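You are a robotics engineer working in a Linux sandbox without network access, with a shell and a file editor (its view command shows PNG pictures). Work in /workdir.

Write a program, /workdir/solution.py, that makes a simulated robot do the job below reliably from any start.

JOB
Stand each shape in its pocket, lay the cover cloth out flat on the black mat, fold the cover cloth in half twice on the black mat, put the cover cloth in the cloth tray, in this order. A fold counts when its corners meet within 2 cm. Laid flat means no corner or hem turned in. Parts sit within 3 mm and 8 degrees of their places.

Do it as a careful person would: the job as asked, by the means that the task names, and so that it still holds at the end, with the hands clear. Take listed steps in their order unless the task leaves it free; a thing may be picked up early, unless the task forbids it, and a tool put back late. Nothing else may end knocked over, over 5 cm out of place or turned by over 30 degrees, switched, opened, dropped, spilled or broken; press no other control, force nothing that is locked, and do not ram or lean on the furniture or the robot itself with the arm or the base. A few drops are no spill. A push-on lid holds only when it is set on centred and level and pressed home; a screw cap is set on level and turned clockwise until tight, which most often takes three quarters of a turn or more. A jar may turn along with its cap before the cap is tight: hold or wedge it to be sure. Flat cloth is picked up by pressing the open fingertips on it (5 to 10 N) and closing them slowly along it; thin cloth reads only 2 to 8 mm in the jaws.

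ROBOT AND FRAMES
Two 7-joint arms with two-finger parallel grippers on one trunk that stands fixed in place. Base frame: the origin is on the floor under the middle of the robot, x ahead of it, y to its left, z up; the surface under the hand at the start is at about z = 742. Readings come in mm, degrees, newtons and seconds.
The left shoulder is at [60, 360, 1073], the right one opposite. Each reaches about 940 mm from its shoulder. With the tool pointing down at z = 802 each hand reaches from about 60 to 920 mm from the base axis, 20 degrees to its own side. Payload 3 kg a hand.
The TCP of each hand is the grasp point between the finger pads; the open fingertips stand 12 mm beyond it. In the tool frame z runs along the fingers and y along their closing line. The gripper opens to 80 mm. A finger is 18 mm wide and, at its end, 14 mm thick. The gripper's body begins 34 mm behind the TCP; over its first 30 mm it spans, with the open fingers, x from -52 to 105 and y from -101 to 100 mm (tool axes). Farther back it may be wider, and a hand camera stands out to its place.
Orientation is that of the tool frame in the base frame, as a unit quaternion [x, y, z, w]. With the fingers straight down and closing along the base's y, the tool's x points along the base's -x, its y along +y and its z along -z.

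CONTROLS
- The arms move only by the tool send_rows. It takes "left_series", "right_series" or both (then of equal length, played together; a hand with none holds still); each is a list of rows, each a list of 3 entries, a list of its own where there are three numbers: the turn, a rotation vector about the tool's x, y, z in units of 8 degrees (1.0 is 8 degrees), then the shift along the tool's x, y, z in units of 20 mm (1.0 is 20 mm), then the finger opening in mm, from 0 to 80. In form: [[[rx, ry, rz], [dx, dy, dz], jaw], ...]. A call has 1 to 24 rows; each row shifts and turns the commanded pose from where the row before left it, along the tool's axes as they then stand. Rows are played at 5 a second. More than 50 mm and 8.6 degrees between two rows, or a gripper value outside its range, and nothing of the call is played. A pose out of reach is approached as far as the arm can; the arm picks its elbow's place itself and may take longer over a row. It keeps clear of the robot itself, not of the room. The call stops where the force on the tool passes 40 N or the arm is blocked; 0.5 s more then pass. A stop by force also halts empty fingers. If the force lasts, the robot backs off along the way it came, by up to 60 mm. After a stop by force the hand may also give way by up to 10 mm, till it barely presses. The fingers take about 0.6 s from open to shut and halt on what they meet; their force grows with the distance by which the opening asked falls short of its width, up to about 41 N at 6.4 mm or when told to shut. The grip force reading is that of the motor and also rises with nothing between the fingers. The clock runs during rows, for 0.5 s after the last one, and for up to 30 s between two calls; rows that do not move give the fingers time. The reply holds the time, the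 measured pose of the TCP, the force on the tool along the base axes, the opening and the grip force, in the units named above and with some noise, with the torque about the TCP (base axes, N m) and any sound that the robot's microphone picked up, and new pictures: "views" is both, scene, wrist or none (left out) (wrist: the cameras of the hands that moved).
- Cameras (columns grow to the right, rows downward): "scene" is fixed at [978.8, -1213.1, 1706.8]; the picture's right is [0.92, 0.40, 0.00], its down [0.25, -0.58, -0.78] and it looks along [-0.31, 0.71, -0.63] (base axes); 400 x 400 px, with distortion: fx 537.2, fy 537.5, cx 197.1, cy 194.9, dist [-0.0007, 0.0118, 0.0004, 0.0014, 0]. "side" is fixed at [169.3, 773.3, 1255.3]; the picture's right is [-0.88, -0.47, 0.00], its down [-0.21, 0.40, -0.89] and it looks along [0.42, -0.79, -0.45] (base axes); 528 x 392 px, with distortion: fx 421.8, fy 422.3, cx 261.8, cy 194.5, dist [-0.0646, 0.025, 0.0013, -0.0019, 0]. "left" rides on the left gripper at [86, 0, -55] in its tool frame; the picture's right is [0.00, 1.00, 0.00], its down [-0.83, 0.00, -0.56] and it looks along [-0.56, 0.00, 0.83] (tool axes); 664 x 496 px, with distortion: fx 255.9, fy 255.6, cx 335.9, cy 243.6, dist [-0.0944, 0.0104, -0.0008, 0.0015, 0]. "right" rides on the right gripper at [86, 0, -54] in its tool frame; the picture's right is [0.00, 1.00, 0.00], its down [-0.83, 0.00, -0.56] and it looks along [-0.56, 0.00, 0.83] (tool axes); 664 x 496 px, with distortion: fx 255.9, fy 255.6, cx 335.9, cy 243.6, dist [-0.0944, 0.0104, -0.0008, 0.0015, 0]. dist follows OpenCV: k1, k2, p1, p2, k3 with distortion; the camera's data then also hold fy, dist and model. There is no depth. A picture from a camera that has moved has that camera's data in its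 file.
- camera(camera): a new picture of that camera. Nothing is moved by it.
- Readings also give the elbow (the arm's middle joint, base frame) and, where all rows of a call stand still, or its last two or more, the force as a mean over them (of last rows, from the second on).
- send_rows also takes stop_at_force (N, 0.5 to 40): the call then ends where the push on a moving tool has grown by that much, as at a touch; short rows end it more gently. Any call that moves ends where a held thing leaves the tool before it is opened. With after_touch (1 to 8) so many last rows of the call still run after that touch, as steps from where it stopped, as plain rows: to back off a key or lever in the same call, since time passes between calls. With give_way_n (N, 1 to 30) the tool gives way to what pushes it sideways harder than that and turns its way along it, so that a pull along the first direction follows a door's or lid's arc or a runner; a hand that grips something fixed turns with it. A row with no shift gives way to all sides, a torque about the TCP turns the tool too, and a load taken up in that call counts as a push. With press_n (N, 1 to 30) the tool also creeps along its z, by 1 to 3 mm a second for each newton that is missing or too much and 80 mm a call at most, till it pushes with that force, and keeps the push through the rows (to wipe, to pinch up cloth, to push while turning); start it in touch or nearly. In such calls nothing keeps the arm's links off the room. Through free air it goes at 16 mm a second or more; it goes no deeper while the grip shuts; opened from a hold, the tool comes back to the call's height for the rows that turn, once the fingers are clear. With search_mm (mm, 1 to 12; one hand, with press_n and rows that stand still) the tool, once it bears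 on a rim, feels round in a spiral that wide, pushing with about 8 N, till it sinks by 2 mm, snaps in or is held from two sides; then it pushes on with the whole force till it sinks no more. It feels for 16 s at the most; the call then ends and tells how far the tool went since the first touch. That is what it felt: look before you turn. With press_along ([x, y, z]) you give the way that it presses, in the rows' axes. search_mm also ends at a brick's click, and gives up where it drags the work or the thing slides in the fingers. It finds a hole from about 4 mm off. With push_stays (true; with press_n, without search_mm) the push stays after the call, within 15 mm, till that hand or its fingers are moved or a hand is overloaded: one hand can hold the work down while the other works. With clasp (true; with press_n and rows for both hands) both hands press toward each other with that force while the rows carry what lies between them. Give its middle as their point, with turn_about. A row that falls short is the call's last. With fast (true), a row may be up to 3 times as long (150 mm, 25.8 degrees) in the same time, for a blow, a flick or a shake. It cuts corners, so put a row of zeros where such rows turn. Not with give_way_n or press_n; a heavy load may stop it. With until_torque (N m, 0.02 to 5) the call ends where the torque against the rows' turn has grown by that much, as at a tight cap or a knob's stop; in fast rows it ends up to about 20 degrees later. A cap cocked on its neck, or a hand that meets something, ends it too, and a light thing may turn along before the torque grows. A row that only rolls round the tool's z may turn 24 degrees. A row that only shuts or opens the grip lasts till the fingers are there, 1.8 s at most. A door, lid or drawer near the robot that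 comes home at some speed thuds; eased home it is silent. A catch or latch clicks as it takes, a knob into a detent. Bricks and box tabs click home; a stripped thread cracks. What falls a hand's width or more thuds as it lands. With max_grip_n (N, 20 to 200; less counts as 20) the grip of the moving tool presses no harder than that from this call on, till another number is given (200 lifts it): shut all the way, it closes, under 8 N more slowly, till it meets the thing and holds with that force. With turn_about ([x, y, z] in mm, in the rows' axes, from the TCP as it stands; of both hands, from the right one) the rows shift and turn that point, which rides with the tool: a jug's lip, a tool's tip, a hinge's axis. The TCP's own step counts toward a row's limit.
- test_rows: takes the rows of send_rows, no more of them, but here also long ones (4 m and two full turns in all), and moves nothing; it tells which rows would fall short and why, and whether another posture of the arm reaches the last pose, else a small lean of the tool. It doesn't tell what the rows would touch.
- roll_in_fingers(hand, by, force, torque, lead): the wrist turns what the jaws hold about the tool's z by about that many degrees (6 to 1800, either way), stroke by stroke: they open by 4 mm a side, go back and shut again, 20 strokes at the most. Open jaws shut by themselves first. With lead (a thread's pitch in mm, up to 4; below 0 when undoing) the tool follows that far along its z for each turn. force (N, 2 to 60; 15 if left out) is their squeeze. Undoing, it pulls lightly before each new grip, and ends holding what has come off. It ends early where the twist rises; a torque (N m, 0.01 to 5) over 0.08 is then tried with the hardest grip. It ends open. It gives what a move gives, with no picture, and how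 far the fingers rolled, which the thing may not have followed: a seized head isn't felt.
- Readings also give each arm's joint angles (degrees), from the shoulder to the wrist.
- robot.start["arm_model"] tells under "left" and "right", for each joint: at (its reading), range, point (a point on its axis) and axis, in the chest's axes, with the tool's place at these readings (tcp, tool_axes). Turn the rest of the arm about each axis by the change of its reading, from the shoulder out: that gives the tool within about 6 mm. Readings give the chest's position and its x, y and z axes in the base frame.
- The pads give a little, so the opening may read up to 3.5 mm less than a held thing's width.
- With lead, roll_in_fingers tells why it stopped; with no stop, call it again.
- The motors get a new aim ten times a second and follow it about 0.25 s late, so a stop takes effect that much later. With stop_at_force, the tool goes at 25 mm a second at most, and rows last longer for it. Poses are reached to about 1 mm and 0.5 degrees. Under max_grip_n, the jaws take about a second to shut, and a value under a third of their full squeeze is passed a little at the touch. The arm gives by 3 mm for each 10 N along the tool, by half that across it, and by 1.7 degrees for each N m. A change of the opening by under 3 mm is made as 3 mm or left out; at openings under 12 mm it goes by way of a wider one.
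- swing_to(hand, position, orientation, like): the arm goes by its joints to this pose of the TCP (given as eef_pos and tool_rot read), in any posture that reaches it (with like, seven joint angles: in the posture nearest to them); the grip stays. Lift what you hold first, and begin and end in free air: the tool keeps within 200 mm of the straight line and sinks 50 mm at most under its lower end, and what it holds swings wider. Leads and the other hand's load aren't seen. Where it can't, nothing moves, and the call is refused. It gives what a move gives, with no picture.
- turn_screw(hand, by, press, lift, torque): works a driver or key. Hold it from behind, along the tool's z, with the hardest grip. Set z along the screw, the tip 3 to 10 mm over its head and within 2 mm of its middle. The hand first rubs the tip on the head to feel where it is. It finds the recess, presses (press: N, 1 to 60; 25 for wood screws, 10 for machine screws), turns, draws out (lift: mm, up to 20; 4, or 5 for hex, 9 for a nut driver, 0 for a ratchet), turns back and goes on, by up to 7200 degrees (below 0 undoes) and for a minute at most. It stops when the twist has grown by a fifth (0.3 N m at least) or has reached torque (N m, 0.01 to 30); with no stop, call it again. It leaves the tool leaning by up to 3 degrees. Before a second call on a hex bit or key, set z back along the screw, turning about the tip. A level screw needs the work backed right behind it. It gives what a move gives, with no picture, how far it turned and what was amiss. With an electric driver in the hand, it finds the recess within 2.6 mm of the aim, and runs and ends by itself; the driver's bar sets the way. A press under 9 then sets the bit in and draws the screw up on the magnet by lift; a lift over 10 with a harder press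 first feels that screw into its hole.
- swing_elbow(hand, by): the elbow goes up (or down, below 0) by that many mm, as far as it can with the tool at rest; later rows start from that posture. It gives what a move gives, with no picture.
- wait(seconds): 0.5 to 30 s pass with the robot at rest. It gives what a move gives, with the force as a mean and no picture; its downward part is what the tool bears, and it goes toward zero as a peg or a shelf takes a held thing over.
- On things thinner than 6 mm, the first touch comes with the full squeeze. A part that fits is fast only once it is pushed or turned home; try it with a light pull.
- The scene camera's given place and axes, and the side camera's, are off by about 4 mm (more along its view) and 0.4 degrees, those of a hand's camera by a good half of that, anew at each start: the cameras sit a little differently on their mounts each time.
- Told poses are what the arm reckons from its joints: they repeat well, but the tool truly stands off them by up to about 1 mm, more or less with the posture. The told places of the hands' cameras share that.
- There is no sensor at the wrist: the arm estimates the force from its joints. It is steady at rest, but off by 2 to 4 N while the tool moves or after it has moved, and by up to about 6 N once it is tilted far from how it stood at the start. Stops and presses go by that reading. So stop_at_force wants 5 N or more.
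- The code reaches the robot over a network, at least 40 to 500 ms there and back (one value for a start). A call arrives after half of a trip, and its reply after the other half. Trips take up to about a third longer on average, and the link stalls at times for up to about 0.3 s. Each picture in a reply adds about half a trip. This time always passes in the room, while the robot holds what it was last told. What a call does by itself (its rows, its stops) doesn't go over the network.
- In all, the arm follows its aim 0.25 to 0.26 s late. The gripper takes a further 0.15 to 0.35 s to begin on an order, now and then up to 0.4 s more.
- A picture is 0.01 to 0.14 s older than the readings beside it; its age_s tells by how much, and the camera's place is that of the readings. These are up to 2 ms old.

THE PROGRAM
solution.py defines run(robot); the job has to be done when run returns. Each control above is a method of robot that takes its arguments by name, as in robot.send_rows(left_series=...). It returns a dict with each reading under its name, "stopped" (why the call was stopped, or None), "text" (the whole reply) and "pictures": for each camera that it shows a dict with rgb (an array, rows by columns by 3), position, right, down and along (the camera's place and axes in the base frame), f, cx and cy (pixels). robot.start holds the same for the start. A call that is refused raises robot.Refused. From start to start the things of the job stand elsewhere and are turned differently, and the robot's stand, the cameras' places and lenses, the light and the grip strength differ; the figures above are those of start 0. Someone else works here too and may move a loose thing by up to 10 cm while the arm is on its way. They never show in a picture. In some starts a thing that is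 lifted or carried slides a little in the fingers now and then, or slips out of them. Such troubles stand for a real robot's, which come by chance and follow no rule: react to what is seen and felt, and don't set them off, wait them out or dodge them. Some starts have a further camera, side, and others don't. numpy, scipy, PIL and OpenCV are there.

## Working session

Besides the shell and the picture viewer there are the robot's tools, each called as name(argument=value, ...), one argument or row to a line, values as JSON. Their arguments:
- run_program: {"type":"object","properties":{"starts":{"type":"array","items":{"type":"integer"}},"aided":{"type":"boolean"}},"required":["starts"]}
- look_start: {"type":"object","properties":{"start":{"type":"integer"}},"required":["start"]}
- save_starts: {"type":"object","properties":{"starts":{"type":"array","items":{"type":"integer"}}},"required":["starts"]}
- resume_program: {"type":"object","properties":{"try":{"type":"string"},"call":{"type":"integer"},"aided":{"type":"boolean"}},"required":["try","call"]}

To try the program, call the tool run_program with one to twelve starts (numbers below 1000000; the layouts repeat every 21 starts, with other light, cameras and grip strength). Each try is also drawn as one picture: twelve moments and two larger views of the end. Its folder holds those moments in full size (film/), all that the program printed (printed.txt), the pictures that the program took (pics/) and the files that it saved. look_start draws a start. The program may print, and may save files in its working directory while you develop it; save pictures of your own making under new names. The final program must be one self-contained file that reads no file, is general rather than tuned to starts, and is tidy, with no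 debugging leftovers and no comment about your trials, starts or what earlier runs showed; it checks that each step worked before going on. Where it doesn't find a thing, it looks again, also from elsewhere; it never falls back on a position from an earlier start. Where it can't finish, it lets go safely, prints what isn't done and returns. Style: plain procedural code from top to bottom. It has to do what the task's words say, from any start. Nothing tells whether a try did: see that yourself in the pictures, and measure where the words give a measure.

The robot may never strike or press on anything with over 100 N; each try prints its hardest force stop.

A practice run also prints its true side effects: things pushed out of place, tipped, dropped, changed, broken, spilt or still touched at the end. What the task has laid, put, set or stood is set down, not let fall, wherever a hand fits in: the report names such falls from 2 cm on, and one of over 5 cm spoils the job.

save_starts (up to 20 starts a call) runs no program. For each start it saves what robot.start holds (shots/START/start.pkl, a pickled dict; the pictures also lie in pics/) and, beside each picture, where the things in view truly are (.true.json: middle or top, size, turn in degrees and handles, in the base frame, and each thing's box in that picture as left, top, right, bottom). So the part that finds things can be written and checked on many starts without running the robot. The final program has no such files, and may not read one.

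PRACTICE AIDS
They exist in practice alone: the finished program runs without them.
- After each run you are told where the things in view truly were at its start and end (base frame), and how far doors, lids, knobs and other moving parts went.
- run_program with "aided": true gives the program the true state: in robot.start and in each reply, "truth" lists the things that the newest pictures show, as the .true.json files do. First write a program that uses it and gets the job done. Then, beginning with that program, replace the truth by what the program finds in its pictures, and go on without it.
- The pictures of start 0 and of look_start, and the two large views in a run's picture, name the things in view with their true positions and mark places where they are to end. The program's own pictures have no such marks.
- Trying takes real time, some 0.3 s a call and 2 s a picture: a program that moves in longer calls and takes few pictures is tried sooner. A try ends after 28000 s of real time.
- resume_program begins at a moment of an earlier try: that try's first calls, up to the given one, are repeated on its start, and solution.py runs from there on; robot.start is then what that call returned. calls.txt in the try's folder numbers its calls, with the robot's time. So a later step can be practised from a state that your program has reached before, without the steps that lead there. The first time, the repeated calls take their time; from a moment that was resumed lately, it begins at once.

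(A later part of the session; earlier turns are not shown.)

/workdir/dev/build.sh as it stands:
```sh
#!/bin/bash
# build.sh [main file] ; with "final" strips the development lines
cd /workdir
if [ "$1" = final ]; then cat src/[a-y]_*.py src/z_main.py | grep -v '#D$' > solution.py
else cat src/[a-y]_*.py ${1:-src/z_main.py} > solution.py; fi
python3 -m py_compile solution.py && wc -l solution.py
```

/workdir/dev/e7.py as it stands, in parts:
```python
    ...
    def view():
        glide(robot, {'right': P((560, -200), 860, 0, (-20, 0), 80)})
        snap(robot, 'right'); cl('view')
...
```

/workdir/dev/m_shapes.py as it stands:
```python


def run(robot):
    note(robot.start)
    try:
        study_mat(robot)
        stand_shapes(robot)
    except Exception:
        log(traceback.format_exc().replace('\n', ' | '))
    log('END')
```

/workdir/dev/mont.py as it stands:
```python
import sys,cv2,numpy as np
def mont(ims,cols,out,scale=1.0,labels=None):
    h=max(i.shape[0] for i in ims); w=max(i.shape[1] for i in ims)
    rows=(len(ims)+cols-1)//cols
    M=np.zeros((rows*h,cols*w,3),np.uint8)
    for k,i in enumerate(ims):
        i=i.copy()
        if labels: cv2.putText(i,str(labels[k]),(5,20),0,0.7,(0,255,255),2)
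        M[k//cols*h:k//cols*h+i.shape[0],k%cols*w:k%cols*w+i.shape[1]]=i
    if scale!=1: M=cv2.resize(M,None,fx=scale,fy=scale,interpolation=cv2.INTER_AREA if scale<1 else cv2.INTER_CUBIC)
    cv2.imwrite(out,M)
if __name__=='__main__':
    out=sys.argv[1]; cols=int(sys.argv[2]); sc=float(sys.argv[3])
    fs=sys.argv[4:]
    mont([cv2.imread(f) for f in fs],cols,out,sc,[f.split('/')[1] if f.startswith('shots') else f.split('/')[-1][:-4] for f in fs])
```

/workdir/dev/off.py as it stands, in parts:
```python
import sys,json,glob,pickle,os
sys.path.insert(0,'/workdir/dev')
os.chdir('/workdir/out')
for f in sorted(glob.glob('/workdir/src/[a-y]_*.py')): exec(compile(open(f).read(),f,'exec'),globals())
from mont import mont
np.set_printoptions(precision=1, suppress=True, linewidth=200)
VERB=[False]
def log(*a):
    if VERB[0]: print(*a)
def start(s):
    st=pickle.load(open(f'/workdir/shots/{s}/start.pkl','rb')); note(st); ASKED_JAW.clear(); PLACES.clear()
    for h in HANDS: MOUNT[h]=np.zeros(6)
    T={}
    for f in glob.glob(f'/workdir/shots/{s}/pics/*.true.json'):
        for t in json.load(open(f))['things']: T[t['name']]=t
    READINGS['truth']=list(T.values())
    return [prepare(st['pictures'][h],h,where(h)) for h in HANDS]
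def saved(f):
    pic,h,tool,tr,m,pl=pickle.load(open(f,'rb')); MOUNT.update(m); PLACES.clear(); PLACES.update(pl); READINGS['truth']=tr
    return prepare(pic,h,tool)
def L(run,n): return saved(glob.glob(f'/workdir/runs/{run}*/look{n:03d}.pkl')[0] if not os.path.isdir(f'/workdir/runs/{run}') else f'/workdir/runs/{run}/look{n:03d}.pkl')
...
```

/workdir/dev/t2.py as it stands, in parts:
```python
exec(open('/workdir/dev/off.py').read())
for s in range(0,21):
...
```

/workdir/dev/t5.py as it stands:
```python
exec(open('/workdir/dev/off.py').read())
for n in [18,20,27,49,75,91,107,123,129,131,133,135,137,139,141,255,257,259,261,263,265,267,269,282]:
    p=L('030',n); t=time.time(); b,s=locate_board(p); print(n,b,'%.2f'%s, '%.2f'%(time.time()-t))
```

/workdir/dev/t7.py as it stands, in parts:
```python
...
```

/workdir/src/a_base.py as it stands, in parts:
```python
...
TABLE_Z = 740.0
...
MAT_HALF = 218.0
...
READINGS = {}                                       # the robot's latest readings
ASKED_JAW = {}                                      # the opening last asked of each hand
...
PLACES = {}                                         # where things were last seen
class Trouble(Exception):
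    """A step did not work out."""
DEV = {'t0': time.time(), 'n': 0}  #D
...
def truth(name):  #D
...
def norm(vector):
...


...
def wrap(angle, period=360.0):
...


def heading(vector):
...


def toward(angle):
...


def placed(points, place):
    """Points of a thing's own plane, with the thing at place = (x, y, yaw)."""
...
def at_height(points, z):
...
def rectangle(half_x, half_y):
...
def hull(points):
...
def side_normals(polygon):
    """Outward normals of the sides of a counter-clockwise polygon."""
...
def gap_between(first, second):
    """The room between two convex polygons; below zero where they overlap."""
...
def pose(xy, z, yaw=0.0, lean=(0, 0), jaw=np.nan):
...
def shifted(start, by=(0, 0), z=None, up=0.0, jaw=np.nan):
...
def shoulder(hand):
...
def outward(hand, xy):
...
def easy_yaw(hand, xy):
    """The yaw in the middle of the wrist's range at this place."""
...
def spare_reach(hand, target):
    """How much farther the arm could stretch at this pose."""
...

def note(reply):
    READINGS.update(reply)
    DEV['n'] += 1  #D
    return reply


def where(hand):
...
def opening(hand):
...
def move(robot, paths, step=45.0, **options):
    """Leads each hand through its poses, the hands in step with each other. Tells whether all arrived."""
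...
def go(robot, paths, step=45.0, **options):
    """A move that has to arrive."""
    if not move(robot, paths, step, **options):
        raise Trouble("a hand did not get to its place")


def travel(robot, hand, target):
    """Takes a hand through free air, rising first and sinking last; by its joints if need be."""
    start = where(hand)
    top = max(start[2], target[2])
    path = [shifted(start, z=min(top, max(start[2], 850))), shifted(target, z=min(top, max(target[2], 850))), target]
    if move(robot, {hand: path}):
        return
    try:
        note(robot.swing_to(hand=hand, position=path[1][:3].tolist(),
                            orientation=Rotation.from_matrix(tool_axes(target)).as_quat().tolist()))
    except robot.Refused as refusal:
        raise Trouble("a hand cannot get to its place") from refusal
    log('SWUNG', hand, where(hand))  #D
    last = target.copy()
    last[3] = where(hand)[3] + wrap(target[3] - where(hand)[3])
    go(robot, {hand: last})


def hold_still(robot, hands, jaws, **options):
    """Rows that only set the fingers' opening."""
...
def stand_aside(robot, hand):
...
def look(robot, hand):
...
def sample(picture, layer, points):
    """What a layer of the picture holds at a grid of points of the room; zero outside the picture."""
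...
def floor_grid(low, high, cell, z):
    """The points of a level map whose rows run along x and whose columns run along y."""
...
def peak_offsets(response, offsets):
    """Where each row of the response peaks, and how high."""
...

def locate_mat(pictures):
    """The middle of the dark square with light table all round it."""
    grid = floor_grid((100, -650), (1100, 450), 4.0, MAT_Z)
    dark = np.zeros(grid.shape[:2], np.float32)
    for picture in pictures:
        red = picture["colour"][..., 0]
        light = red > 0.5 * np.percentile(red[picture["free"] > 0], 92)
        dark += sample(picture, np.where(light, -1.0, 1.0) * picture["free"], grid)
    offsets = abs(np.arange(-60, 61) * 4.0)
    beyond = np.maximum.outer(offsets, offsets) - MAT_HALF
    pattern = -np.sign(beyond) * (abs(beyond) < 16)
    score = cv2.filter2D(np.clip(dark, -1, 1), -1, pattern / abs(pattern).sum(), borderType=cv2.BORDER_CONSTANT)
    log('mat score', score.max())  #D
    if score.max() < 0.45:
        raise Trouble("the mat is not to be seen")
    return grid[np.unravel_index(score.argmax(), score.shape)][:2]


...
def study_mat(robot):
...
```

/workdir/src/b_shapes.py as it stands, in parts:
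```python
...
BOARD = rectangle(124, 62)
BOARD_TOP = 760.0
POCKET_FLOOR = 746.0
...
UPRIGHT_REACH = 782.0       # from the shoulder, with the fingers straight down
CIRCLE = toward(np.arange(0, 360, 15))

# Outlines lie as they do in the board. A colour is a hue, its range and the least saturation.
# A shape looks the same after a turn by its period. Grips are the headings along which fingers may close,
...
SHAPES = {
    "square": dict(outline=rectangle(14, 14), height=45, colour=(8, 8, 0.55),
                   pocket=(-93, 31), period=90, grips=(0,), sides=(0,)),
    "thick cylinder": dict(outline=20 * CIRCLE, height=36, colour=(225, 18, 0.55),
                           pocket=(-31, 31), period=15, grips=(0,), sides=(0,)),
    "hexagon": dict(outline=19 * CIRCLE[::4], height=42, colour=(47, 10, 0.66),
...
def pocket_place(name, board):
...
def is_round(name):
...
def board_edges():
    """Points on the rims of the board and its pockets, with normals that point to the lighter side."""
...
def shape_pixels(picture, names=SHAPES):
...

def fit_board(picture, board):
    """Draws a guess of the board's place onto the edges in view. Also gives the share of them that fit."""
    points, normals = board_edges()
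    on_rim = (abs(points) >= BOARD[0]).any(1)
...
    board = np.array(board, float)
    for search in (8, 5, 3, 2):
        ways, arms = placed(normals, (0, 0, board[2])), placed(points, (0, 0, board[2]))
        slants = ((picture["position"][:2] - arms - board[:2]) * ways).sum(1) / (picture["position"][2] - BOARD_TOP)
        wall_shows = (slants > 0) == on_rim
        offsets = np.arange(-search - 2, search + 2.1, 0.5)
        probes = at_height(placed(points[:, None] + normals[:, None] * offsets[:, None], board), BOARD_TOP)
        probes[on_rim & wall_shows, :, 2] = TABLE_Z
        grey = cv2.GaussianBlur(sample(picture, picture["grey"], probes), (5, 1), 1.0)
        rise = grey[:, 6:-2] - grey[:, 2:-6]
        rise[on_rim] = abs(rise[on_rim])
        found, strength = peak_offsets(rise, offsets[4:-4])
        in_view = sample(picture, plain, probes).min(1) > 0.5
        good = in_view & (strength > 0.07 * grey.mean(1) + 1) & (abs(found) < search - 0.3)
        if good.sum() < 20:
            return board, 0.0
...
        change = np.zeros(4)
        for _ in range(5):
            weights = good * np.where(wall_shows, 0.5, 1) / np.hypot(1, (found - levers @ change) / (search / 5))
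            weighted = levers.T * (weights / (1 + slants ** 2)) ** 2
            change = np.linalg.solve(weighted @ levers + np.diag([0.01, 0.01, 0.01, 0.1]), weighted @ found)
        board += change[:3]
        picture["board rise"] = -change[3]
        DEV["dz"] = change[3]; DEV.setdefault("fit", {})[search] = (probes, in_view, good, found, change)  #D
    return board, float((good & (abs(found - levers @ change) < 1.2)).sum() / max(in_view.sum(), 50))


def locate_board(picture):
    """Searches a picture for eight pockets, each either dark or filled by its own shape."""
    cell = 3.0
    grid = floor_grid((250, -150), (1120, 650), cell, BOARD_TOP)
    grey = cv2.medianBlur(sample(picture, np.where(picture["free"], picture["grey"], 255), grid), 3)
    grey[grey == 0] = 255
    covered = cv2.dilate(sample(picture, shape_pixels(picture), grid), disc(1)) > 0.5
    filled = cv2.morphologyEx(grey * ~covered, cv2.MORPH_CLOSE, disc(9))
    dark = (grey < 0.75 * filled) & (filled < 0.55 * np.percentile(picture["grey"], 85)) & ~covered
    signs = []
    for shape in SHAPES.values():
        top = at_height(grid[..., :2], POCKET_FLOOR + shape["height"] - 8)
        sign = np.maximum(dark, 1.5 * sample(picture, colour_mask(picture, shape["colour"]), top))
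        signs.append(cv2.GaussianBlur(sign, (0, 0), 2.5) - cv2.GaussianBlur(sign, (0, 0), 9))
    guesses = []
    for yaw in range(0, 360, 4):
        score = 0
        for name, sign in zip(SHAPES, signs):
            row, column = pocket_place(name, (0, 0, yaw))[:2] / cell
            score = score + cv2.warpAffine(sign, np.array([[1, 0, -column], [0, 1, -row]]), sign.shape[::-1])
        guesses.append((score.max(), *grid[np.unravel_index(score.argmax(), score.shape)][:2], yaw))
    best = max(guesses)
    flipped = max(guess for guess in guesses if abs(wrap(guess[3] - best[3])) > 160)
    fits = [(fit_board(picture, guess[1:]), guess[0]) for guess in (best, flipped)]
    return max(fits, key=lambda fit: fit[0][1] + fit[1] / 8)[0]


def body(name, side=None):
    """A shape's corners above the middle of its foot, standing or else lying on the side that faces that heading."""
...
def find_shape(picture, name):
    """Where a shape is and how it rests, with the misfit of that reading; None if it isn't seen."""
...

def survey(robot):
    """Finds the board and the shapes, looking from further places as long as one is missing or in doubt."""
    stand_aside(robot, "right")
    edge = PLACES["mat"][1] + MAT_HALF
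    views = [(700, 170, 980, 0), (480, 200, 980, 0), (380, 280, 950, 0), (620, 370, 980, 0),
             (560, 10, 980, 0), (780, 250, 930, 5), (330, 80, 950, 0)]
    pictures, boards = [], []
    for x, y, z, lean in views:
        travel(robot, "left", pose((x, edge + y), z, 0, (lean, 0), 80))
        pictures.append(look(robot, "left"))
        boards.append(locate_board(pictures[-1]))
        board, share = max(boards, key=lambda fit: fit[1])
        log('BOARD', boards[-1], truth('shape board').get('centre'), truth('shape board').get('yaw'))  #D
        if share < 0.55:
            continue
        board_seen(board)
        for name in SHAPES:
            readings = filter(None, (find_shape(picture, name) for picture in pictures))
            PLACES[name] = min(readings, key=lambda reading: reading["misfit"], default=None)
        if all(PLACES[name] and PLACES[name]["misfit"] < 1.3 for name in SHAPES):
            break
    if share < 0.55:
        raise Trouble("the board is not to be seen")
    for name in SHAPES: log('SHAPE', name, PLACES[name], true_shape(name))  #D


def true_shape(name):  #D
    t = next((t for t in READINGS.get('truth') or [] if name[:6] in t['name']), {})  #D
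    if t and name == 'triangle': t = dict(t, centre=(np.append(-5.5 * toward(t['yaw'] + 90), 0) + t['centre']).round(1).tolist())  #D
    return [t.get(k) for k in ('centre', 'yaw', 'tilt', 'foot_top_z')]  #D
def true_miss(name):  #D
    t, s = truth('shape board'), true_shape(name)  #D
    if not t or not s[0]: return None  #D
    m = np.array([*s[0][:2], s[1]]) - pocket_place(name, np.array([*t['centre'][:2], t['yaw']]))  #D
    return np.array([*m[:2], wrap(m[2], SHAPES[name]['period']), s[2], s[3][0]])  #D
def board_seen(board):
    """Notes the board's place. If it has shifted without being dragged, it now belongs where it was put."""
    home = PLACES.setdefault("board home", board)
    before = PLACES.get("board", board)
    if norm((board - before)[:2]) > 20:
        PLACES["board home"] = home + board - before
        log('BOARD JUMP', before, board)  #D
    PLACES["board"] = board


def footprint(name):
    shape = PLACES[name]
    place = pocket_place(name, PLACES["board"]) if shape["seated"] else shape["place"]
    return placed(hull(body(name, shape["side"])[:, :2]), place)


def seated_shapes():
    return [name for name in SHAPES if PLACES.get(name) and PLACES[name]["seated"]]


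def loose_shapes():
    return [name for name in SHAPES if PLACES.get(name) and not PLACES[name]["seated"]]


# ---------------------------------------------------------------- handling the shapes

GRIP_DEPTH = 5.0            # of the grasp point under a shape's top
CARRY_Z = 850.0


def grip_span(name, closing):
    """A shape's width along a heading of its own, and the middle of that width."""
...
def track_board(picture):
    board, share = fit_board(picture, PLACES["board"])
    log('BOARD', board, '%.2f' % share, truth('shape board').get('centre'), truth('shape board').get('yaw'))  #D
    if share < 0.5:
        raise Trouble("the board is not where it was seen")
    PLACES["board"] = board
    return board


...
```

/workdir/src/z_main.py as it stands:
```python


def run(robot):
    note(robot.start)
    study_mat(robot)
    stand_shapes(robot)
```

View /workdir/out/m1.png

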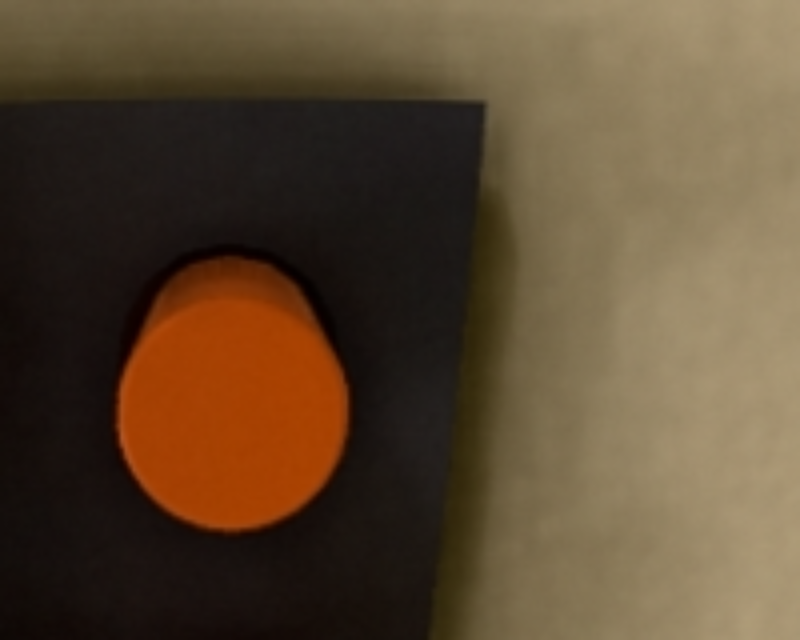

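```bash
cd /workdir && python3 - <<'EOF'
b=open('src/b_shapes.py').read()
i=b.index('def fit_board'); j=b.index('def locate_board')
b=b[:i]+'''def fit_board(picture, board):
    """Draws a guess of the board's place onto the edges in view. Also gives the share of them that fit.

    The board may be propped up by the mat; how much higher it seems is noted in the picture.
    """
    points, normals = board_edges()
    on_rim = (abs(points) >= BOARD[0]).any(1)
    plain = picture["free"] * (1 - shape_pixels(picture))
    yellowness = 15 * np.log(np.maximum(picture["colour"] @ [1, 1, -1.5], 0) + 12)
    guess = np.append(board, 0.0)
    for search in (8, 5, 3, 2):
        ways, arms = placed(normals, (0, 0, guess[2])), placed(points, (0, 0, guess[2]))
        slants = ((arms + guess[:2] - picture["position"][:2]) * ways).sum(1) / (picture["position"][2] - BOARD_TOP)
        wall_shows = (slants < 0) == on_rim
        offsets = np.arange(-search - 2, search + 2.1, 0.5)
        probes = at_height(placed(points[:, None] + normals[:, None] * offsets[:, None], guess), BOARD_TOP + guess[3])
        probes[on_rim & wall_shows, :, 2] += TABLE_Z - BOARD_TOP
        shade = np.where(on_rim[:, None], sample(picture, yellowness, probes), sample(picture, picture["grey"], probes))
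        shade = cv2.GaussianBlur(shade, (5, 1), 1.0)
        step = shade[:, 6:-2] - shade[:, 2:-6]
        found, strength = peak_offsets(np.where(on_rim[:, None], abs(step), step), offsets[4:-4])
        in_view = sample(picture, plain, probes).min(1) > 0.5
        good = in_view & (strength > 0.07 * shade.mean(1) + 1) & (abs(found) < search - 0.3)
        levers = np.column_stack([ways, np.radians(arms[:, 0] * ways[:, 1] - arms[:, 1] * ways[:, 0]), slants])
        change = np.zeros(4)
        for _ in range(5):
            weights = good * np.where(wall_shows, 0.5, 1) / np.hypot(1, (found - levers @ change) / (search / 5))
            weighted = levers.T * (weights / (1 + slants ** 2)) ** 2
            change = np.linalg.solve(weighted @ levers + 0.1 * np.eye(4), weighted @ found)
        guess += change
    picture["board rise"] = guess[3]
    DEV['dz'] = guess[3]  #D
    return guess[:3], float((good & (abs(found - levers @ change) < 1.2)).sum() / (in_view.sum() + 15))


'''+b[j:]
b=b.replace('''    if share < 0.5:
        raise Trouble("the board is not where it was seen")''','''    if share < 0.36:
        raise Trouble("the board is not where it was seen")''')
open('src/b_shapes.py','w').write(b)
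EOF
R="031_start0 031_start1 031_start10 031_start16"; python3 dev/t7.py $R;  python3 dev/t5.py | tr '\n' '|'; python3 - <<'EOF'
exec(open('/workdir/dev/off.py').read())
# false-track rates
import random
fs=sorted(glob.glob('/workdir/runs/031*/look*.pkl')); random.seed(1); good=[];bad=[]
for f in fs:
    p=saved(f); t=truth('shape board')
    if not t or p['tool'][2]>860 or norm(p['tool'][:2]-t['centre'][:2])>110: continue
    T=np.array([*t['centre'][:2],t['yaw']]); good.append(fit_board(p,T)[1])
    for k in range(6):
        b,s=fit_board(p,T+np.append(toward(random.uniform(0,360))*random.uniform(10,100),random.uniform(-5,5)))
        if norm((b-T)[:2])>4: bad.append(s)
print(); print(np.percentile(good,[0,5,50])*100,np.percentile(bad,[50,95,99,100])*100,len(bad))
EOF
```

```text
031_start0 16 miss err rms [0.99, 0.44, 0.37] max [2.18, 1.05, 0.7] board [-0.17, 0.29] [0.4, 0.34] shape [-0.19, 0.16] [0.72, 0.51] [0.52, 0.25] [0.79, 1.02]
031_start1 19 miss err rms [0.57, 0.68, 0.48] max [0.99, 1.61, 1.27] board [1.49, 0.12] [0.28, 0.25] shape [1.04, -0.13] [0.27, 0.27] [0.71, 0.17] [0.88, 0.96]
031_start10 13 miss err rms [0.56, 0.27, 0.52] max [1.38, 0.79, 0.82] board [-0.1, -0.61] [0.25, 0.31] shape [-0.26, -0.65] [0.31, 0.4] [0.73, 0.18] [0.8, 0.65]
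031_start16 14 miss err rms [0.46, 0.53, 0.7] max [1.1, 1.28, 1.35] board [0.54, 0.24] [0.37, 0.21] shape [0.18, -0.24] [0.25, 0.54] [0.71, 0.22] [0.91, 0.74]
18 [726.  285.4 222.4] 0.87 0.54|20 [726.1 285.5 222.2] 0.83 0.59|27 [725.4 284.6 222.3] 0.84 0.53|49 [726.1 285.5 222.5] 0.74 0.58|75 [724.5 285.  222.3] 0.79 0.55|91 [726.  285.9 222.3] 0.70 0.56|107 [725.9 284.4 222.1] 0.71 0.55|123 [732.  279.7 217.8] 0.20 0.58|129 [725.8 286.5 222.5] 0.68 0.57|131 [720.6 292.  216.8] 0.14 0.58|133 [733.9 287.1 225.4] 0.16 0.50|135 [727.1 284.6 222.5] 0.61 0.58|137 [727.5 288.4 222.6] 0.74 0.56|139 [727.9 284.7 222.5] 0.52 0.58|141 [700. 288. 224.] 0.00 0.58|255 [725.8 286.4 222.5] 0.72 0.58|257 [728.3 286.  222.5] 0.67 0.56|259 [731.5 288.9 222.4] 0.53 0.49|261 [725.4 292.9 227.3] 0.20 0.45|263 [727.9 288.4 222.6] 0.76 0.55|265 [726.6 285.5 222.5] 0.57 0.52|267 [703. 288. 224.] 0.00 0.59|269 [725.7 286.7 222.4] 0.69 0.59|282 [725.8 285.7 222.6] 0.73 0.56|
[53.8 58.6 76.1] [ 6.9 29.4 37.8 49.4] 860
```

```bash
cd /workdir && python3 - <<'EOF'
a=open('src/a_base.py').read()
a=a.replace('''    """A move that has to arrive."""
    if not move(robot, paths, step, **options):
        raise Trouble("a hand did not get to its place")
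''','''    """A move that has to arrive; if it merely fell short, it is given a second go."""
    ends = {hand: np.atleast_2d(path)[-1] for hand, path in paths.items()}
    if not move(robot, paths, step, **options) and (READINGS["stopped"] or not move(robot, ends, step, **options)):
        raise Trouble("a hand did not get to its place")
''')
a=a.replace('''    if move(robot, {hand: path}):
        return
    try:''','''    if move(robot, {hand: path}) or move(robot, {hand: [shifted(where(hand), z=path[0][2])] + path[1:]}):
        return
    try:''')
open('src/a_base.py','w').write(a)
b=open('src/b_shapes.py').read()
b=b.replace('''np.linalg.solve(weighted @ levers + 0.1 * np.eye(4), weighted @ found)''','''np.linalg.solve(weighted @ levers + 0.2 * np.eye(4), weighted @ found - [0, 0, 0, 0.2 * guess[3]])''')
i=b.index('def survey(')
b=b[:i]+'''def true_shape(name):  #D
    t = next((t for t in READINGS.get('truth') or [] if name[:6] in t['name']), {})  #D
    if t and name == 'triangle': t = dict(t, centre=(np.append(-5.5 * toward(t['yaw'] + 90), 0) + t['centre']).round(1).tolist())  #D
    return [t.get(k) for k in ('centre', 'yaw', 'tilt', 'foot_top_z')]  #D
def true_miss(name):  #D
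    t, s = truth('shape board'), true_shape(name)  #D
    if not t or not s[0]: return None  #D
    m = np.array([*s[0][:2], s[1]]) - pocket_place(name, np.array([*t['centre'][:2], t['yaw']]))  #D
    return np.array([*m[:2], wrap(m[2], SHAPES[name]['period']), s[2], s[3][0]])  #D
def survey(robot):
    """Finds the board and the shapes, looking from further places as long as one is missing or in doubt."""
    stand_aside(robot, "right")
    edge = PLACES["mat"][1] + MAT_HALF
    views = [PLACES.get("board", np.array([720, edge + 170]))[:2] - [20, 0]]
    views += [(x, edge + y) for x, y in ((520, 180), (390, 230), (620, 370), (560, 0), (790, 230), (370, 0))]
    pictures, boards = [], []
    for view in views:
        travel(robot, "left", within_reach("left", pose(view, 970, jaw=80)))
        pictures.append(look(robot, "left"))
        boards.append(locate_board(pictures[-1]))
        board, share = max(boards, key=lambda fit: fit[1])
        log('BOARD', boards[-1], truth('shape board').get('centre'), truth('shape board').get('yaw'))  #D
        if share < 0.52:
            continue
        board_seen(board)
        for name in SHAPES:
            readings = filter(None, (find_shape(picture, name) for picture in pictures))
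            PLACES[name] = min(readings, key=lambda reading: reading["misfit"], default=None)
        if all(PLACES[name] and PLACES[name]["misfit"] < 1 + 0.6 * PLACES[name]["seated"] for name in SHAPES):
            break
    if share < 0.52:
        raise Trouble("the board is not to be seen")
    for name in SHAPES: log('SHAPE', name, PLACES[name], true_shape(name))  #D
    things = [PLACES.get("table", mat_outline()), placed(BOARD, board)] + [footprint(name) for name in loose_shapes()]
    PLACES["table"] = hull(np.vstack(things))


def board_seen(board):
    """Notes the board's place. If it has shifted without being dragged, it now belongs where it was put."""
    home = PLACES.setdefault("board home", board)
    before = PLACES.get("board", board)
    if norm((board - before)[:2]) > 20:
        PLACES["board home"] = home + board - before
        log('BOARD JUMP', before, board)  #D
    PLACES["board"] = board


def track_board(picture):
    board, share = fit_board(picture, PLACES["board"])
    log('BOARD', board, '%.2f' % share, truth('shape board').get('centre'), truth('shape board').get('yaw'))  #D
    if share < 0.45:
        raise Trouble("the board is not where it was seen")
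    PLACES["board"] = board
    return board


def footprint(name):
    shape = PLACES[name]
    place = pocket_place(name, PLACES["board"]) if shape["seated"] else shape["place"]
    return placed(hull(body(name, shape["side"])[:, :2]), place)


def seated_shapes():
    return [name for name in SHAPES if PLACES.get(name) and PLACES[name]["seated"]]


def loose_shapes():
    return [name for name in SHAPES if PLACES.get(name) and not PLACES[name]["seated"]]


def obstacles_for(name):
    return [placed(BOARD, PLACES["board"])] + [footprint(other) for other in SHAPES if other != name and PLACES[other]]


def free_spot(name, room=40, keep_out=()):
    """A place beside the mat with room round it, close to the shape and amid things seen to stand on the table."""
    obstacles, table = obstacles_for(name) + list(keep_out), PLACES["table"].astype(np.float32)
    merits = []
    for spot in floor_grid((300, PLACES["mat"][1] + MAT_HALF + 30), (800, 560), 15.0, 0)[..., :2].reshape(-1, 2):
        if cv2.pointPolygonTest(table, tuple(spot), True) > 10 and 350 < norm(spot - shoulder("left")[:2]) < 680:
            gap = min(gap_between(spot + 24 * CIRCLE[::3], outline) for outline in obstacles)
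            merits.append((min(gap, room) - norm(spot - PLACES[name]["place"][:2]) / 25, *spot))
    if not merits:
        raise Trouble(f"there is no room to put the {name} down")
    return np.array(max(merits)[1:])


# ---------------------------------------------------------------- handling the shapes

GRIP_DEPTH = 5.0            # of the grasp point under a shape's top
CARRY_Z = 850.0


def grip_span(name, closing):
    """A shape's width along a heading of its own, and the middle of that width."""
    extent = SHAPES[name]["outline"] @ toward(closing)
    return np.ptp(extent), toward(closing) * (extent.max() + extent.min()) / 2


def tilted_pose(spot, z, yaw, tilt, jaw=np.nan):
    """A pose of the left hand, tilted about its closing line; a tilt above zero lifts the camera."""
    middle = easy_yaw("left", spot)
    return pose(spot, z, middle + wrap(yaw - middle), -tilt * toward(yaw), jaw)


def grip_pose(name, place, foot, grip, jaw=np.nan):
    """A grip is a closing heading on the shape, the side (90 or -90) that the camera faces, and a tilt."""
    closing, facing, tilt = grip
    spot = placed(grip_span(name, closing)[1], place)
    return tilted_pose(spot, foot + SHAPES[name]["height"] - GRIP_DEPTH, place[2] + closing + facing, tilt, jaw)


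def hand_merit(name, target, width):
    """Mostly the room that the fingers have, less for a wrist turned far, a tilt or an arm folded tight."""
    twist = abs(target[3] - easy_yaw("left", target))
    spare = spare_reach("left", shifted(target, z=CARRY_Z))
    if twist > 145 or not 5 < spare < 507:
        return -np.inf
    obstacles = obstacles_for(name)
    if gap_between(obstacles[0], target[:2] + CIRCLE) < 0:
        del obstacles[0]
    parts = [rectangle(10, 8) + [0, side * (width / 2 + 8)] for side in (-1, 1)]
    if target[4:6] @ toward(target[3]) > 5:
        parts.append(rectangle(45, 60) - [75, 0])
    room = min([gap_between(placed(part, target[[0, 1, 3]]), outline) for part in parts for outline in obstacles] + [12])
    return room - twist / 60 - norm(target[4:6]) / 4 - max(0, spare - 482) / 2


def grip_merit(name, place, grip):
    return hand_merit(name, grip_pose(name, place, TABLE_Z, grip), grip_span(name, grip[0])[0])


def like_grips(name, grip):
    """The grips that hold the shape just as the given one does."""
    return [(grip[0] + turn, *grip[1:]) for turn in range(0, 360, SHAPES[name]["period"])]


def plan_transfer(name, goal=None):
    """The merit of the best way to move a standing shape, with its grips at the start and at the goal."""
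    plans = []
    for like in itertools.product(SHAPES[name]["grips"], (90, -90), (0, 25)):
        first, take = max((grip_merit(name, PLACES[name]["place"], grip), grip) for grip in like_grips(name, like))
        second, leave = first, None
        if goal is not None and like[2] == 0:
            second, leave = max((grip_merit(name, goal, grip), grip) for grip in like_grips(name, like))
        elif like[2] and spare_reach("left", pose(PLACES[name]["place"], CARRY_Z)) < 482:
            continue
        plans.append((min(first, second + 3) + 0.2 * (first + second), take, leave))
    return max(plans, key=lambda plan: plan[0])


def holds_shape(name, grip):
    return -5 < opening("left") - grip_span(name, grip[0])[0] < 3


def look_closely(robot, name, target):
    """Reads a shape's place anew from above the given pose. Tells whether it still rests as it was thought to."""
    before = PLACES[name]
    travel(robot, "left", shifted(target, z=CARRY_Z, jaw=target[6]))
    shape = find_shape(look(robot, "left"), name)
    log('CLOSE', name, shape, true_shape(name))  #D
    if not shape:
        raise Trouble(f"the {name} is not where it was seen")
    period = SHAPES[name]["period"] if shape["side"] is None else 180
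    shape["place"][2] = before["place"][2] + wrap(shape["place"][2] - before["place"][2], period)
    PLACES[name] = shape
    return norm(shape["place"] - before["place"]) < 15 and all(shape[key] == before[key] for key in ("side", "seated"))


def close_at(robot, target):
    go(robot, {"left": shifted(target, z=815, jaw=target[6])})
    go(robot, {"left": target}, step=10, stop_at_force=12)
    hold_still(robot, ["left"], [0])
    if opening("left") < 12:
        raise Trouble("the fingers closed on nothing")


def let_go(robot):
    hold_still(robot, ["left"], [min(opening("left") + 8, 80)] * 2)
    go(robot, {"left": shifted(where("left"), z=CARRY_Z)})


def set_down(robot, name, target):
    """Lowers the held shape till it meets the table, lets go, and sees how it rests there."""
    travel(robot, "left", shifted(target, z=CARRY_Z))
    go(robot, {"left": shifted(target, up=28)}, step=25)
    move(robot, {"left": shifted(target, up=-10)}, step=5, stop_at_force=8)
    let_go(robot)
    look_closely(robot, name, pose(target, CARRY_Z, target[3]))


def seat_shape(robot, name, grip):
    """Carries the held shape to its pocket and lowers it to the pocket's floor, feeling for the way in if need be."""
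    travel(robot, "left", shifted(grip_pose(name, pocket_place(name, PLACES["board"]), POCKET_FLOOR, grip), z=CARRY_Z))
    if not holds_shape(name, grip):
        raise Trouble(f"the {name} is not rightly in the fingers")
    target = grip_pose(name, pocket_place(name, track_board(look(robot, "left"))), POCKET_FLOOR, grip)
    over_rim = shifted(target, up=BOARD_TOP - POCKET_FLOOR + 16)
    go(robot, {"left": [shifted(target, z=CARRY_Z - 5), over_rim]})
    move(robot, {"left": [shifted(over_rim, up=-4), shifted(target, up=-4)]}, step=5, stop_at_force=7)
    log('SEAT', name, (where('left') - target)[:6], true_shape(name))  #D
    if where("left")[2] > target[2] + 3:
        hold_still(robot, ["left"], [0] * 3, press_n=8, search_mm=4)
        log('SEARCHED', name, (where('left') - target)[:6])  #D
    if where("left")[2] > target[2] + 9:
        raise Trouble(f"the {name} does not go into its pocket")


def centre_shape(robot, name, grip):
    """Checks from above that a shape stands in its pocket, and sets it right if it stands askew there."""
    for _ in range(2):
        picture = look(robot, "left")
        pocket = pocket_place(name, track_board(picture))
        shape = find_shape(picture, name)
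        if not (shape and shape["seated"]):
            raise Trouble(f"the {name} is not seen in its pocket")
        PLACES[name] = shape
        miss = shape["place"] - pocket
        miss[2] = 0 if is_round(name) else wrap(miss[2], SHAPES[name]["period"])
        log('CENTRE', name, miss, '%.2f' % shape['misfit'], 'true', true_miss(name))  #D
        if norm(miss[:2]) < 1.8 and abs(miss[2]) < 4.5:
            break
        close_at(robot, grip_pose(name, pocket + miss, POCKET_FLOOR, grip))
        target = grip_pose(name, pocket, POCKET_FLOOR, grip)
        move(robot, {"left": [shifted(where("left"), up=2), shifted(target, up=2), target]}, stop_at_force=10)
        let_go(robot)
    CENTRED.add(name)


def transfer_shape(robot, name, keep_out=()):
    """Moves a standing shape into its pocket; or aside, if it stands in the given areas or too near the shoulder."""
    merit, take, leave = plan_transfer(name, None if keep_out else pocket_place(name, PLACES["board"]))
    log('TRANSFER', name, merit, take, leave)  #D
    if merit == -np.inf:
        raise Trouble(f"the {name} is out of reach")
    jaw = grip_span(name, take[0])[0] + float(np.clip(grip_merit(name, PLACES[name]["place"], take) + 3, 8, 14))
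    if not look_closely(robot, name, grip_pose(name, PLACES[name]["place"], TABLE_Z, take, jaw)):
        return
    CENTRED.discard(name)
    start = grip_pose(name, PLACES[name]["place"], PLACES[name]["foot"], take)
    close_at(robot, start)
    if leave:
        try:
            seat_shape(robot, name, leave)
            let_go(robot)
            centre_shape(robot, name, leave)
            return
        except Trouble:
            if ASKED_JAW["left"] > 0 or opening("left") < 12:
                raise
    spot = free_spot(name, keep_out=keep_out)
    yaw = np.clip(start[3], easy_yaw("left", spot) - 110, easy_yaw("left", spot) + 110)
    set_down(robot, name, tilted_pose(spot, TABLE_Z + SHAPES[name]["height"] - GRIP_DEPTH, yaw, take[2]))
    if leave:
        raise Trouble(f"the {name} had to be put down again")


def fallen_grip(name, turn, tilt):
    """A grip on a fallen shape: across the end that is to be its top if the camera is down, else in the middle."""
    shape = PLACES[name]
    length, width, height = np.ptp(body(name, shape["side"]), axis=0)
    yaw = shape["place"][2] + turn
    spot = shape["place"][:2] - toward(yaw) * (length / 2 - GRIP_DEPTH) * (tilt < 0)
    return tilted_pose(spot, shape["foot"] + max(height / 2, 17 + abs(tilt) / 10), yaw, tilt, (length if turn % 180 else width) + 14)


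def raise_shape(robot, name, keep_out=()):
    """Tips a fallen shape upright. Without room for that, or if it is only in the way, it is laid down elsewhere."""
    options = [(turn, tilt) for turn in (0, 90, 180, 270) for tilt in (0, 25)] + ([] if keep_out else [(0, -20), (180, -20)])
    grips = [fallen_grip(name, *option) for option in options]
    merits = [hand_merit(name, grip, grip[6] - 14) + 12 * (tilt < 0) for grip, (_, tilt) in zip(grips, options)]
    turn, tilt = options[int(np.argmax(merits))]
    log('RAISE', name, turn, tilt, np.array(merits))  #D
    if max(merits) == -np.inf:
        raise Trouble(f"the {name} is out of reach")
    if not look_closely(robot, name, fallen_grip(name, turn, tilt)):
        return
    start = fallen_grip(name, turn, tilt)
    close_at(robot, start)
    spot = free_spot(name, 40 if keep_out else 110, keep_out)
    if tilt < 0:
        set_down(robot, name, tilted_pose(spot, TABLE_Z + SHAPES[name]["height"] - GRIP_DEPTH, -70, 57))
    else:
        set_down(robot, name, tilted_pose(spot, start[2] - PLACES[name]["foot"] + TABLE_Z, -(turn % 180), tilt))


def pocket_distance(name, board):
    return norm(pocket_place(name, board)[:2] - shoulder("left")[:2])


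def seated_grip(name, boards):
    """The merit of the best grip on a shape in its pocket, for all these places of the board, and that grip."""
    likes = itertools.product(SHAPES[name]["grips"], (90, -90), [0])
    return max((min(grip_merit(name, pocket_place(name, board), grip) for board in boards), grip)
               for like in likes for grip in like_grips(name, like))


def hover_over_pocket(robot, name, grip):
    target = grip_pose(name, pocket_place(name, PLACES["board"]), POCKET_FLOOR, grip)
    travel(robot, "left", shifted(target, z=CARRY_Z, jaw=grip_span(name, grip[0])[0] + 9))


def drag_board(robot, goal):
    """Slides the board to a place, holding it by a shape that already stands in it."""
    board = PLACES["board"]
    goal = np.append(goal[:2], board[2] + wrap(goal[2] - board[2]))
    way = heading(goal - board)
    handles = []
    for name in seated_shapes():
        ahead, aside = placed(pocket_place(name, board)[:2] - board[:2], (0, 0, -way))
        merit, grip = seated_grip(name, (board, (board + goal) / 2, goal))
        slack = 30 - ahead / 5 if is_round(name) else 5 * (name in ("oval", "hexagon"))
        handles.append((merit - abs(aside) / 15 - slack, name, grip))
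    merit, name, grip = max(handles, default=(-np.inf, None, None))
    log('DRAG', board, goal, merit, name, grip)  #D
    if merit == -np.inf:
        raise Trouble("the board cannot be got hold of")
    hover_over_pocket(robot, name, grip)
    start = grip_pose(name, pocket_place(name, track_board(look(robot, "left"))), POCKET_FLOOR, grip)
    close_at(robot, shifted(start, z=BOARD_TOP + 21))
    CENTRED.discard(name)
    end = grip_pose(name, pocket_place(name, goal), POCKET_FLOOR, grip)
    move(robot, {"left": shifted(end, z=where("left")[2])}, step=8, stop_at_force=20)
    PLACES["board"] = goal + (where("left") - end)[[0, 1, 3]]
    let_go(robot)
    board, share = locate_board(look(robot, "left"))
    log('BOARD dragged', board, share, truth('shape board').get('centre'), truth('shape board').get('yaw'))  #D
    if share < 0.45 or norm((board - PLACES["board"])[:2]) > 40:
        PLACES["board unsure"] = True
        raise Trouble("the board is not where it was dragged")
    PLACES["board"] = board
    centre_shape(robot, name, grip)


def mat_overlap(outline):
    return max(0.0, 8 - gap_between(outline, mat_outline()))


def bring_board_nearer(robot, names):
    """One step toward having these shapes' pockets within reach: clears the board's way, or drags it."""
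    board = PLACES["board"]
    plans = []
    for shift in itertools.product(range(-260, 1, 10), range(-60, 51, 10), (-15, 0, 15)):
        goal = board + shift
        if max(pocket_distance(name, goal) for name in names) < UPRIGHT_REACH - 15:
            swept = hull(np.vstack([placed(BOARD, board), placed(BOARD, goal)]))
            in_way = [name for name in loose_shapes() if gap_between(footprint(name), swept) < 14]
            cost = norm(shift) + abs(shift[2]) + 30 * len(in_way)
            plans.append((cost + 10 * (mat_overlap(swept) + mat_overlap(placed(BOARD, goal))), shift, in_way, swept))
    if not plans:
        raise Trouble("the board is out of reach")
    _, shift, in_way, swept = min(plans, key=lambda plan: plan[0])
    standing = [name for name in in_way if PLACES[name]["side"] is None]
    if standing:
        transfer_shape(robot, max(standing, key=lambda name: plan_transfer(name)[0]), [swept])
    elif in_way:
        raise_shape(robot, in_way[0], [swept])
    else:
        drag_board(robot, board + shift)


def settle_board(robot):
    """Leaves the board close to where it belongs, and as far off the mat as that allows."""
    home = PLACES["board home"]
    shifts = itertools.product(range(-36, 37, 6), range(-36, 37, 6), range(-18, 19, 6))
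    goal = min((home + shift for shift in shifts if norm(shift[:2]) <= 37),
               key=lambda place: mat_overlap(placed(BOARD, place)) + norm(place - home) / 8)
    for leeway in (12, 15, 20, np.inf):
        board = PLACES["board"]
        if (norm((board - home)[:2]) < 44 and abs(wrap(board[2] - home[2])) < 24
                and mat_overlap(placed(BOARD, board)) < mat_overlap(placed(BOARD, goal)) + leeway):
            return
        drag_board(robot, goal)
    raise Trouble("the board is not back in its place")


def next_shape_step(robot):
    """Does the most pressing thing for the shapes in sight. Tells whether there was anything to do."""
    board = PLACES["board"]
    fallen = [name for name in loose_shapes() if PLACES[name]["side"] is not None]
    on_board = [name for name in fallen if gap_between(footprint(name), placed(BOARD, board)) < 0]
    waiting = [name for name in SHAPES if PLACES[name] and name not in fallen + list(CENTRED & set(seated_shapes()))]
    near = [name for name in waiting if pocket_distance(name, board) < UPRIGHT_REACH]
    unchecked = [name for name in near if PLACES[name]["seated"]]
    if on_board:
        raise_shape(robot, on_board[0], [placed(BOARD, board)])
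    elif unchecked:
        _, grip = seated_grip(unchecked[0], [board])
        hover_over_pocket(robot, unchecked[0], grip)
        centre_shape(robot, unchecked[0], grip)
    elif near:
        merits = [plan_transfer(name, pocket_place(name, board))[0] - SHAPES[name]["height"] / 4 for name in near]
        transfer_shape(robot, near[int(np.argmax(merits))])
    elif fallen:
        raise_shape(robot, fallen[0])
    elif waiting:
        bring_board_nearer(robot, waiting)
    return bool(fallen or waiting)


def stand_shapes(robot):
    """Goes on until a fresh survey shows every shape in its pocket."""
    for _ in range(16):
        try:
            survey(robot)
            if len(CENTRED & set(seated_shapes())) == len(SHAPES):
                settle_board(robot)
                return
            for _ in range(20):
                if not next_shape_step(robot):
                    break
        except Trouble as trouble:
            print("Looking again:", trouble)
            log('TROUBLE', trouble)  #D
            if ASKED_JAW.get("left") == 0 and opening("left") > 12:
                move(robot, {"left": shifted(where("left"), z=TABLE_Z)}, step=10, stop_at_force=8)
                let_go(robot)
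    raise Trouble("not all shapes are in their pockets with the board in its place")
'''
b=b.replace('''    if norm((board - before)[:2]) > 20:''','''    if norm((board - before)[:2]) > (45 if PLACES.pop("board unsure", False) else 20):''')
b=b.replace('''CIRCLE = toward(np.arange(0, 360, 15))
''','''CIRCLE = toward(np.arange(0, 360, 15))
CENTRED = set()             # the shapes that were seen from close by to stand in the middle of their pockets
''')
open('src/b_shapes.py','w').write(b)
a=open('src/a_base.py').read()
a=a.replace('''def note(reply):''','''def within_reach(hand, target):
    """The pose, drawn toward the shoulder as far as need be."""
    while spare_reach(hand, target) < 25:
        target = shifted(target, -10 * outward(hand, target), jaw=target[6])
    return target


def note(reply):''')
a=a.replace('''def locate_mat(''','''def mat_outline():
    return PLACES["mat"] + rectangle(MAT_HALF, MAT_HALF)


def locate_mat(''')
open('src/a_base.py','w').write(a)
EOF
cat > dev/m_fall.py <<'EOF'


def run(robot):
    note(robot.start)
    try:
        study_mat(robot)
        survey(robot)
        # lay some shapes over on purpose
        k = int(abs(PLACES['mat'][0])) // 50 % 2
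        for name in [['triangle', 'thin cylinder', 'slab', 'hexagon'], ['diamond', 'oval', 'thick cylinder', 'square']][k]:
            try:
                p = PLACES[name]['place']; H = SHAPES[name]['height']
                side = SHAPES[name]['sides'][0]
                opts = [tilted_pose(p[:2], PLACES[name]['foot'] + H - 3, p[2] + side + t, 0, 58) for t in range(0, 360, SHAPES[name]['period'])]
                g = max(opts, key=lambda g: hand_merit(name, g, 44))
                travel(robot, 'left', shifted(g, z=850, jaw=58)); close_at(robot, g)
                spot = free_spot(name, 70)
                travel(robot, 'left', tilted_pose(spot, 850, 0, 62))
                move(robot, {'left': tilted_pose(spot, 780, 0, 62)}, step=10, stop_at_force=8)
                let_go(robot); look_closely(robot, name, pose(spot, 850, 0))
            except Trouble as e: log('LAY TROUBLE', e)
        stand_shapes(robot)
    except Exception:
        log(traceback.format_exc().replace('\n', ' | '))
    log('END')
EOF
dev/build.sh dev/m_shapes.py; python3 dev/t2.py | cut -c32- | head -8
```

```text
1078 solution.py
0.56  | 2 2 m0.6 | 1 1 m0.4 | 1 -1 m0.6 | 2 -1 m0.7 | 2 -3 m0.4 | 1 0 m0.4 | 2 0 m0.4 | 1 -1 m0.2
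0.58  | 2 -1 m0.4 | 0 -5 m0.6 | 1 1 m1.2 | 1 0 m0.4 | 1 -4 m0.2 | 1 -0 m0.4 | 3 3 m1.3 | 1 -0 m0.3
.55  | 3 -0 m0.4 | 3 3 m0.5 | 3 1 m0.5 | 3 -0 m0.5 | 3 -7 m0.4 | 3 -1 m1.3 | 2 -0 m0.7 | 2 2 m1.0
0.42  | 2 -0 m0.2 | 2 -7 m0.5 | 2 7 m0.8 | 1 -2 m1.1 | 2 -4 m0.4 | 1 1 m1.6 | 2 6 m1.1 | 1 -1 m0.5
 | 2 1 m0.5 | 2 3 m0.4 | 1 -0 m0.5 | 3 -0 m0.5 | 2 -7 m0.4 | 2 -1 m0.5 | 2 2 m0.5 | 2 1 m0.4
.65  | 0 2 m0.5 | 1 -4 m0.3 | 1 1 m1.1 | 0 1 m0.2 | 1 -4 m0.5 | 1 -2 m1.4 | 1 1 m1.1 | 0 -1 m0.3
0.53  | 1 1 m0.3 | 1 -5 m0.7 | 0 1 m1.5 | 1 0 m0.4 | 1 1 m0.4 | 0 -0 m0.4 | 2 -1 m1.7 | 1 0 m0.3
.58  | 2 2 m0.6 | 2 5 m0.8 | 2 -0 m0.6 | 2 -1 m0.8 | 2 5 m0.7 | 2 -0 m1.9 | 2 -1 m1.4 | 1 1 m0.5
```

```bash
cd /workdir && python3 dev/t2.py | cut -c1-50 | head -4; cat > dev/t10.py <<'EOF'
exec(open('/workdir/dev/off.py').read())
import re
items=[]
for run in ['031_start0','031_start1','031_start10','031_start16','030_start5']:
    for l in list(open(f'/workdir/runs/{run}/log.txt')):
        m=re.search(r'#(\d+) (CLOSE|CENTRE) ([a-z ]+) [\[{]',l)
        if m and int(m[1])<130: items.append((m[2],f'/workdir/runs/{run}/look{int(m[1]):03d}.pkl',[m[3]]))
    items.append(('FAR',f'/workdir/runs/{run}/look018.pkl',list(SHAPES))); items.append(('FAR',f'/workdir/runs/{run}/look020.pkl',list(SHAPES)))
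def mk(r,c,pw):
    def f(picture, ring):
        normals, offsets = side_normals(ring), np.arange(-r, r+.1, 0.5)
        probes = (ring[:, None] + normals[:, None] * offsets[:, None]).astype(np.float32)
        colours = cv2.remap(picture["colour"], probes[..., 0], probes[..., 1], cv2.INTER_LINEAR)
        if c<0: colours=colours-colours.mean(2,keepdims=True)*pw
        else: colours=colours/(colours.sum(2,keepdims=True)+c)**pw
        change = np.linalg.norm(colours[:, 2:] - colours[:, :-2], axis=2)
        return ring + normals * peak_offsets(change*100, offsets[1:-1])[0][:, None]
    return f
for par in [(4,0,0),(3,0,0),(4,60,1),(4,150,1),(4,-1,1),(4,-1,0.75)]:
    sharpest_edge=mk(*par); R={}
    for kind,f,names in items:
        if not os.path.exists(f): continue
        p=saved(f); t=truth('shape board'); PLACES.setdefault('board',np.array([*t['centre'][:2],t['yaw']]) if t else np.zeros(3))
        if kind=='CENTRE': PLACES['board']=fit_board(p,PLACES['board'])[0]
        for n in names:
            c=true_shape(n)
            if c[0] is None: continue
            r=find_shape(p,n)
            if r: R.setdefault(kind,[]).append((norm(r['place'][:2]-c[0][:2]),r['misfit'],r['side'] is not None))
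    print(par,*['%s e %.2f %.2f m %.2f %.2f ly %d/%d |'%(k,*np.percentile(np.array(v)[:,0],[50,90]),*np.percentile(np.array(v)[:,1],[50,90]),np.array(v)[:,2].sum(),len(v)) for k,v in R.items()])
EOF
python3 dev/t10.py 2>&1 | grep -v Warn
```

```text
0 [ 1.1 -0.1] [ 0.7 -0. ] -0.1 0.56  | 2 2 m0.6 | 
1 [-0.5 -1.1] [-0.8 -0.8] -0.4 0.58  | 2 -1 m0.4 |
2 [ 1.9 -2.1] [ 2.3 -1.7] 0.3 0.55  | 3 -0 m0.4 | 
3 [-2.1 -1.3] [ 0.2 -1.4] -0.4 0.42  | 2 -0 m0.2 |
(4, 0, 0) CLOSE e 0.78 1.12 m 0.37 0.46 ly 0/39 | CENTRE e 0.79 1.44 m 0.48 0.85 ly 0/31 | FAR e 0.87 5.58 m 0.49 1.38 ly 1/55 |
(3, 0, 0) CLOSE e 0.77 1.12 m 0.34 0.47 ly 0/39 | CENTRE e 0.79 1.43 m 0.45 0.72 ly 0/31 | FAR e 0.87 3.06 m 0.48 1.28 ly 0/55 |
(4, 60, 1) CLOSE e 0.75 1.19 m 0.53 0.84 ly 0/39 | CENTRE e 1.22 1.96 m 0.60 0.76 ly 0/31 | FAR e 0.94 3.43 m 0.90 1.37 ly 1/55 |
(4, 150, 1) CLOSE e 0.72 1.17 m 0.45 0.74 ly 0/39 | CENTRE e 1.02 1.70 m 0.53 0.75 ly 0/31 | FAR e 0.86 3.33 m 0.78 1.17 ly 1/55 |
(4, -1, 1) CLOSE e 0.67 1.10 m 0.37 0.57 ly 0/39 | CENTRE e 0.79 1.53 m 0.34 0.78 ly 0/31 | FAR e 0.83 6.11 m 0.68 1.35 ly 2/56 |
(4, -1, 0.75) CLOSE e 0.69 1.12 m 0.32 0.50 ly 0/39 | CENTRE e 0.77 1.44 m 0.35 0.82 ly 0/31 | FAR e 0.84 2.52 m 0.55 1.22 ly 1/55 |
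```

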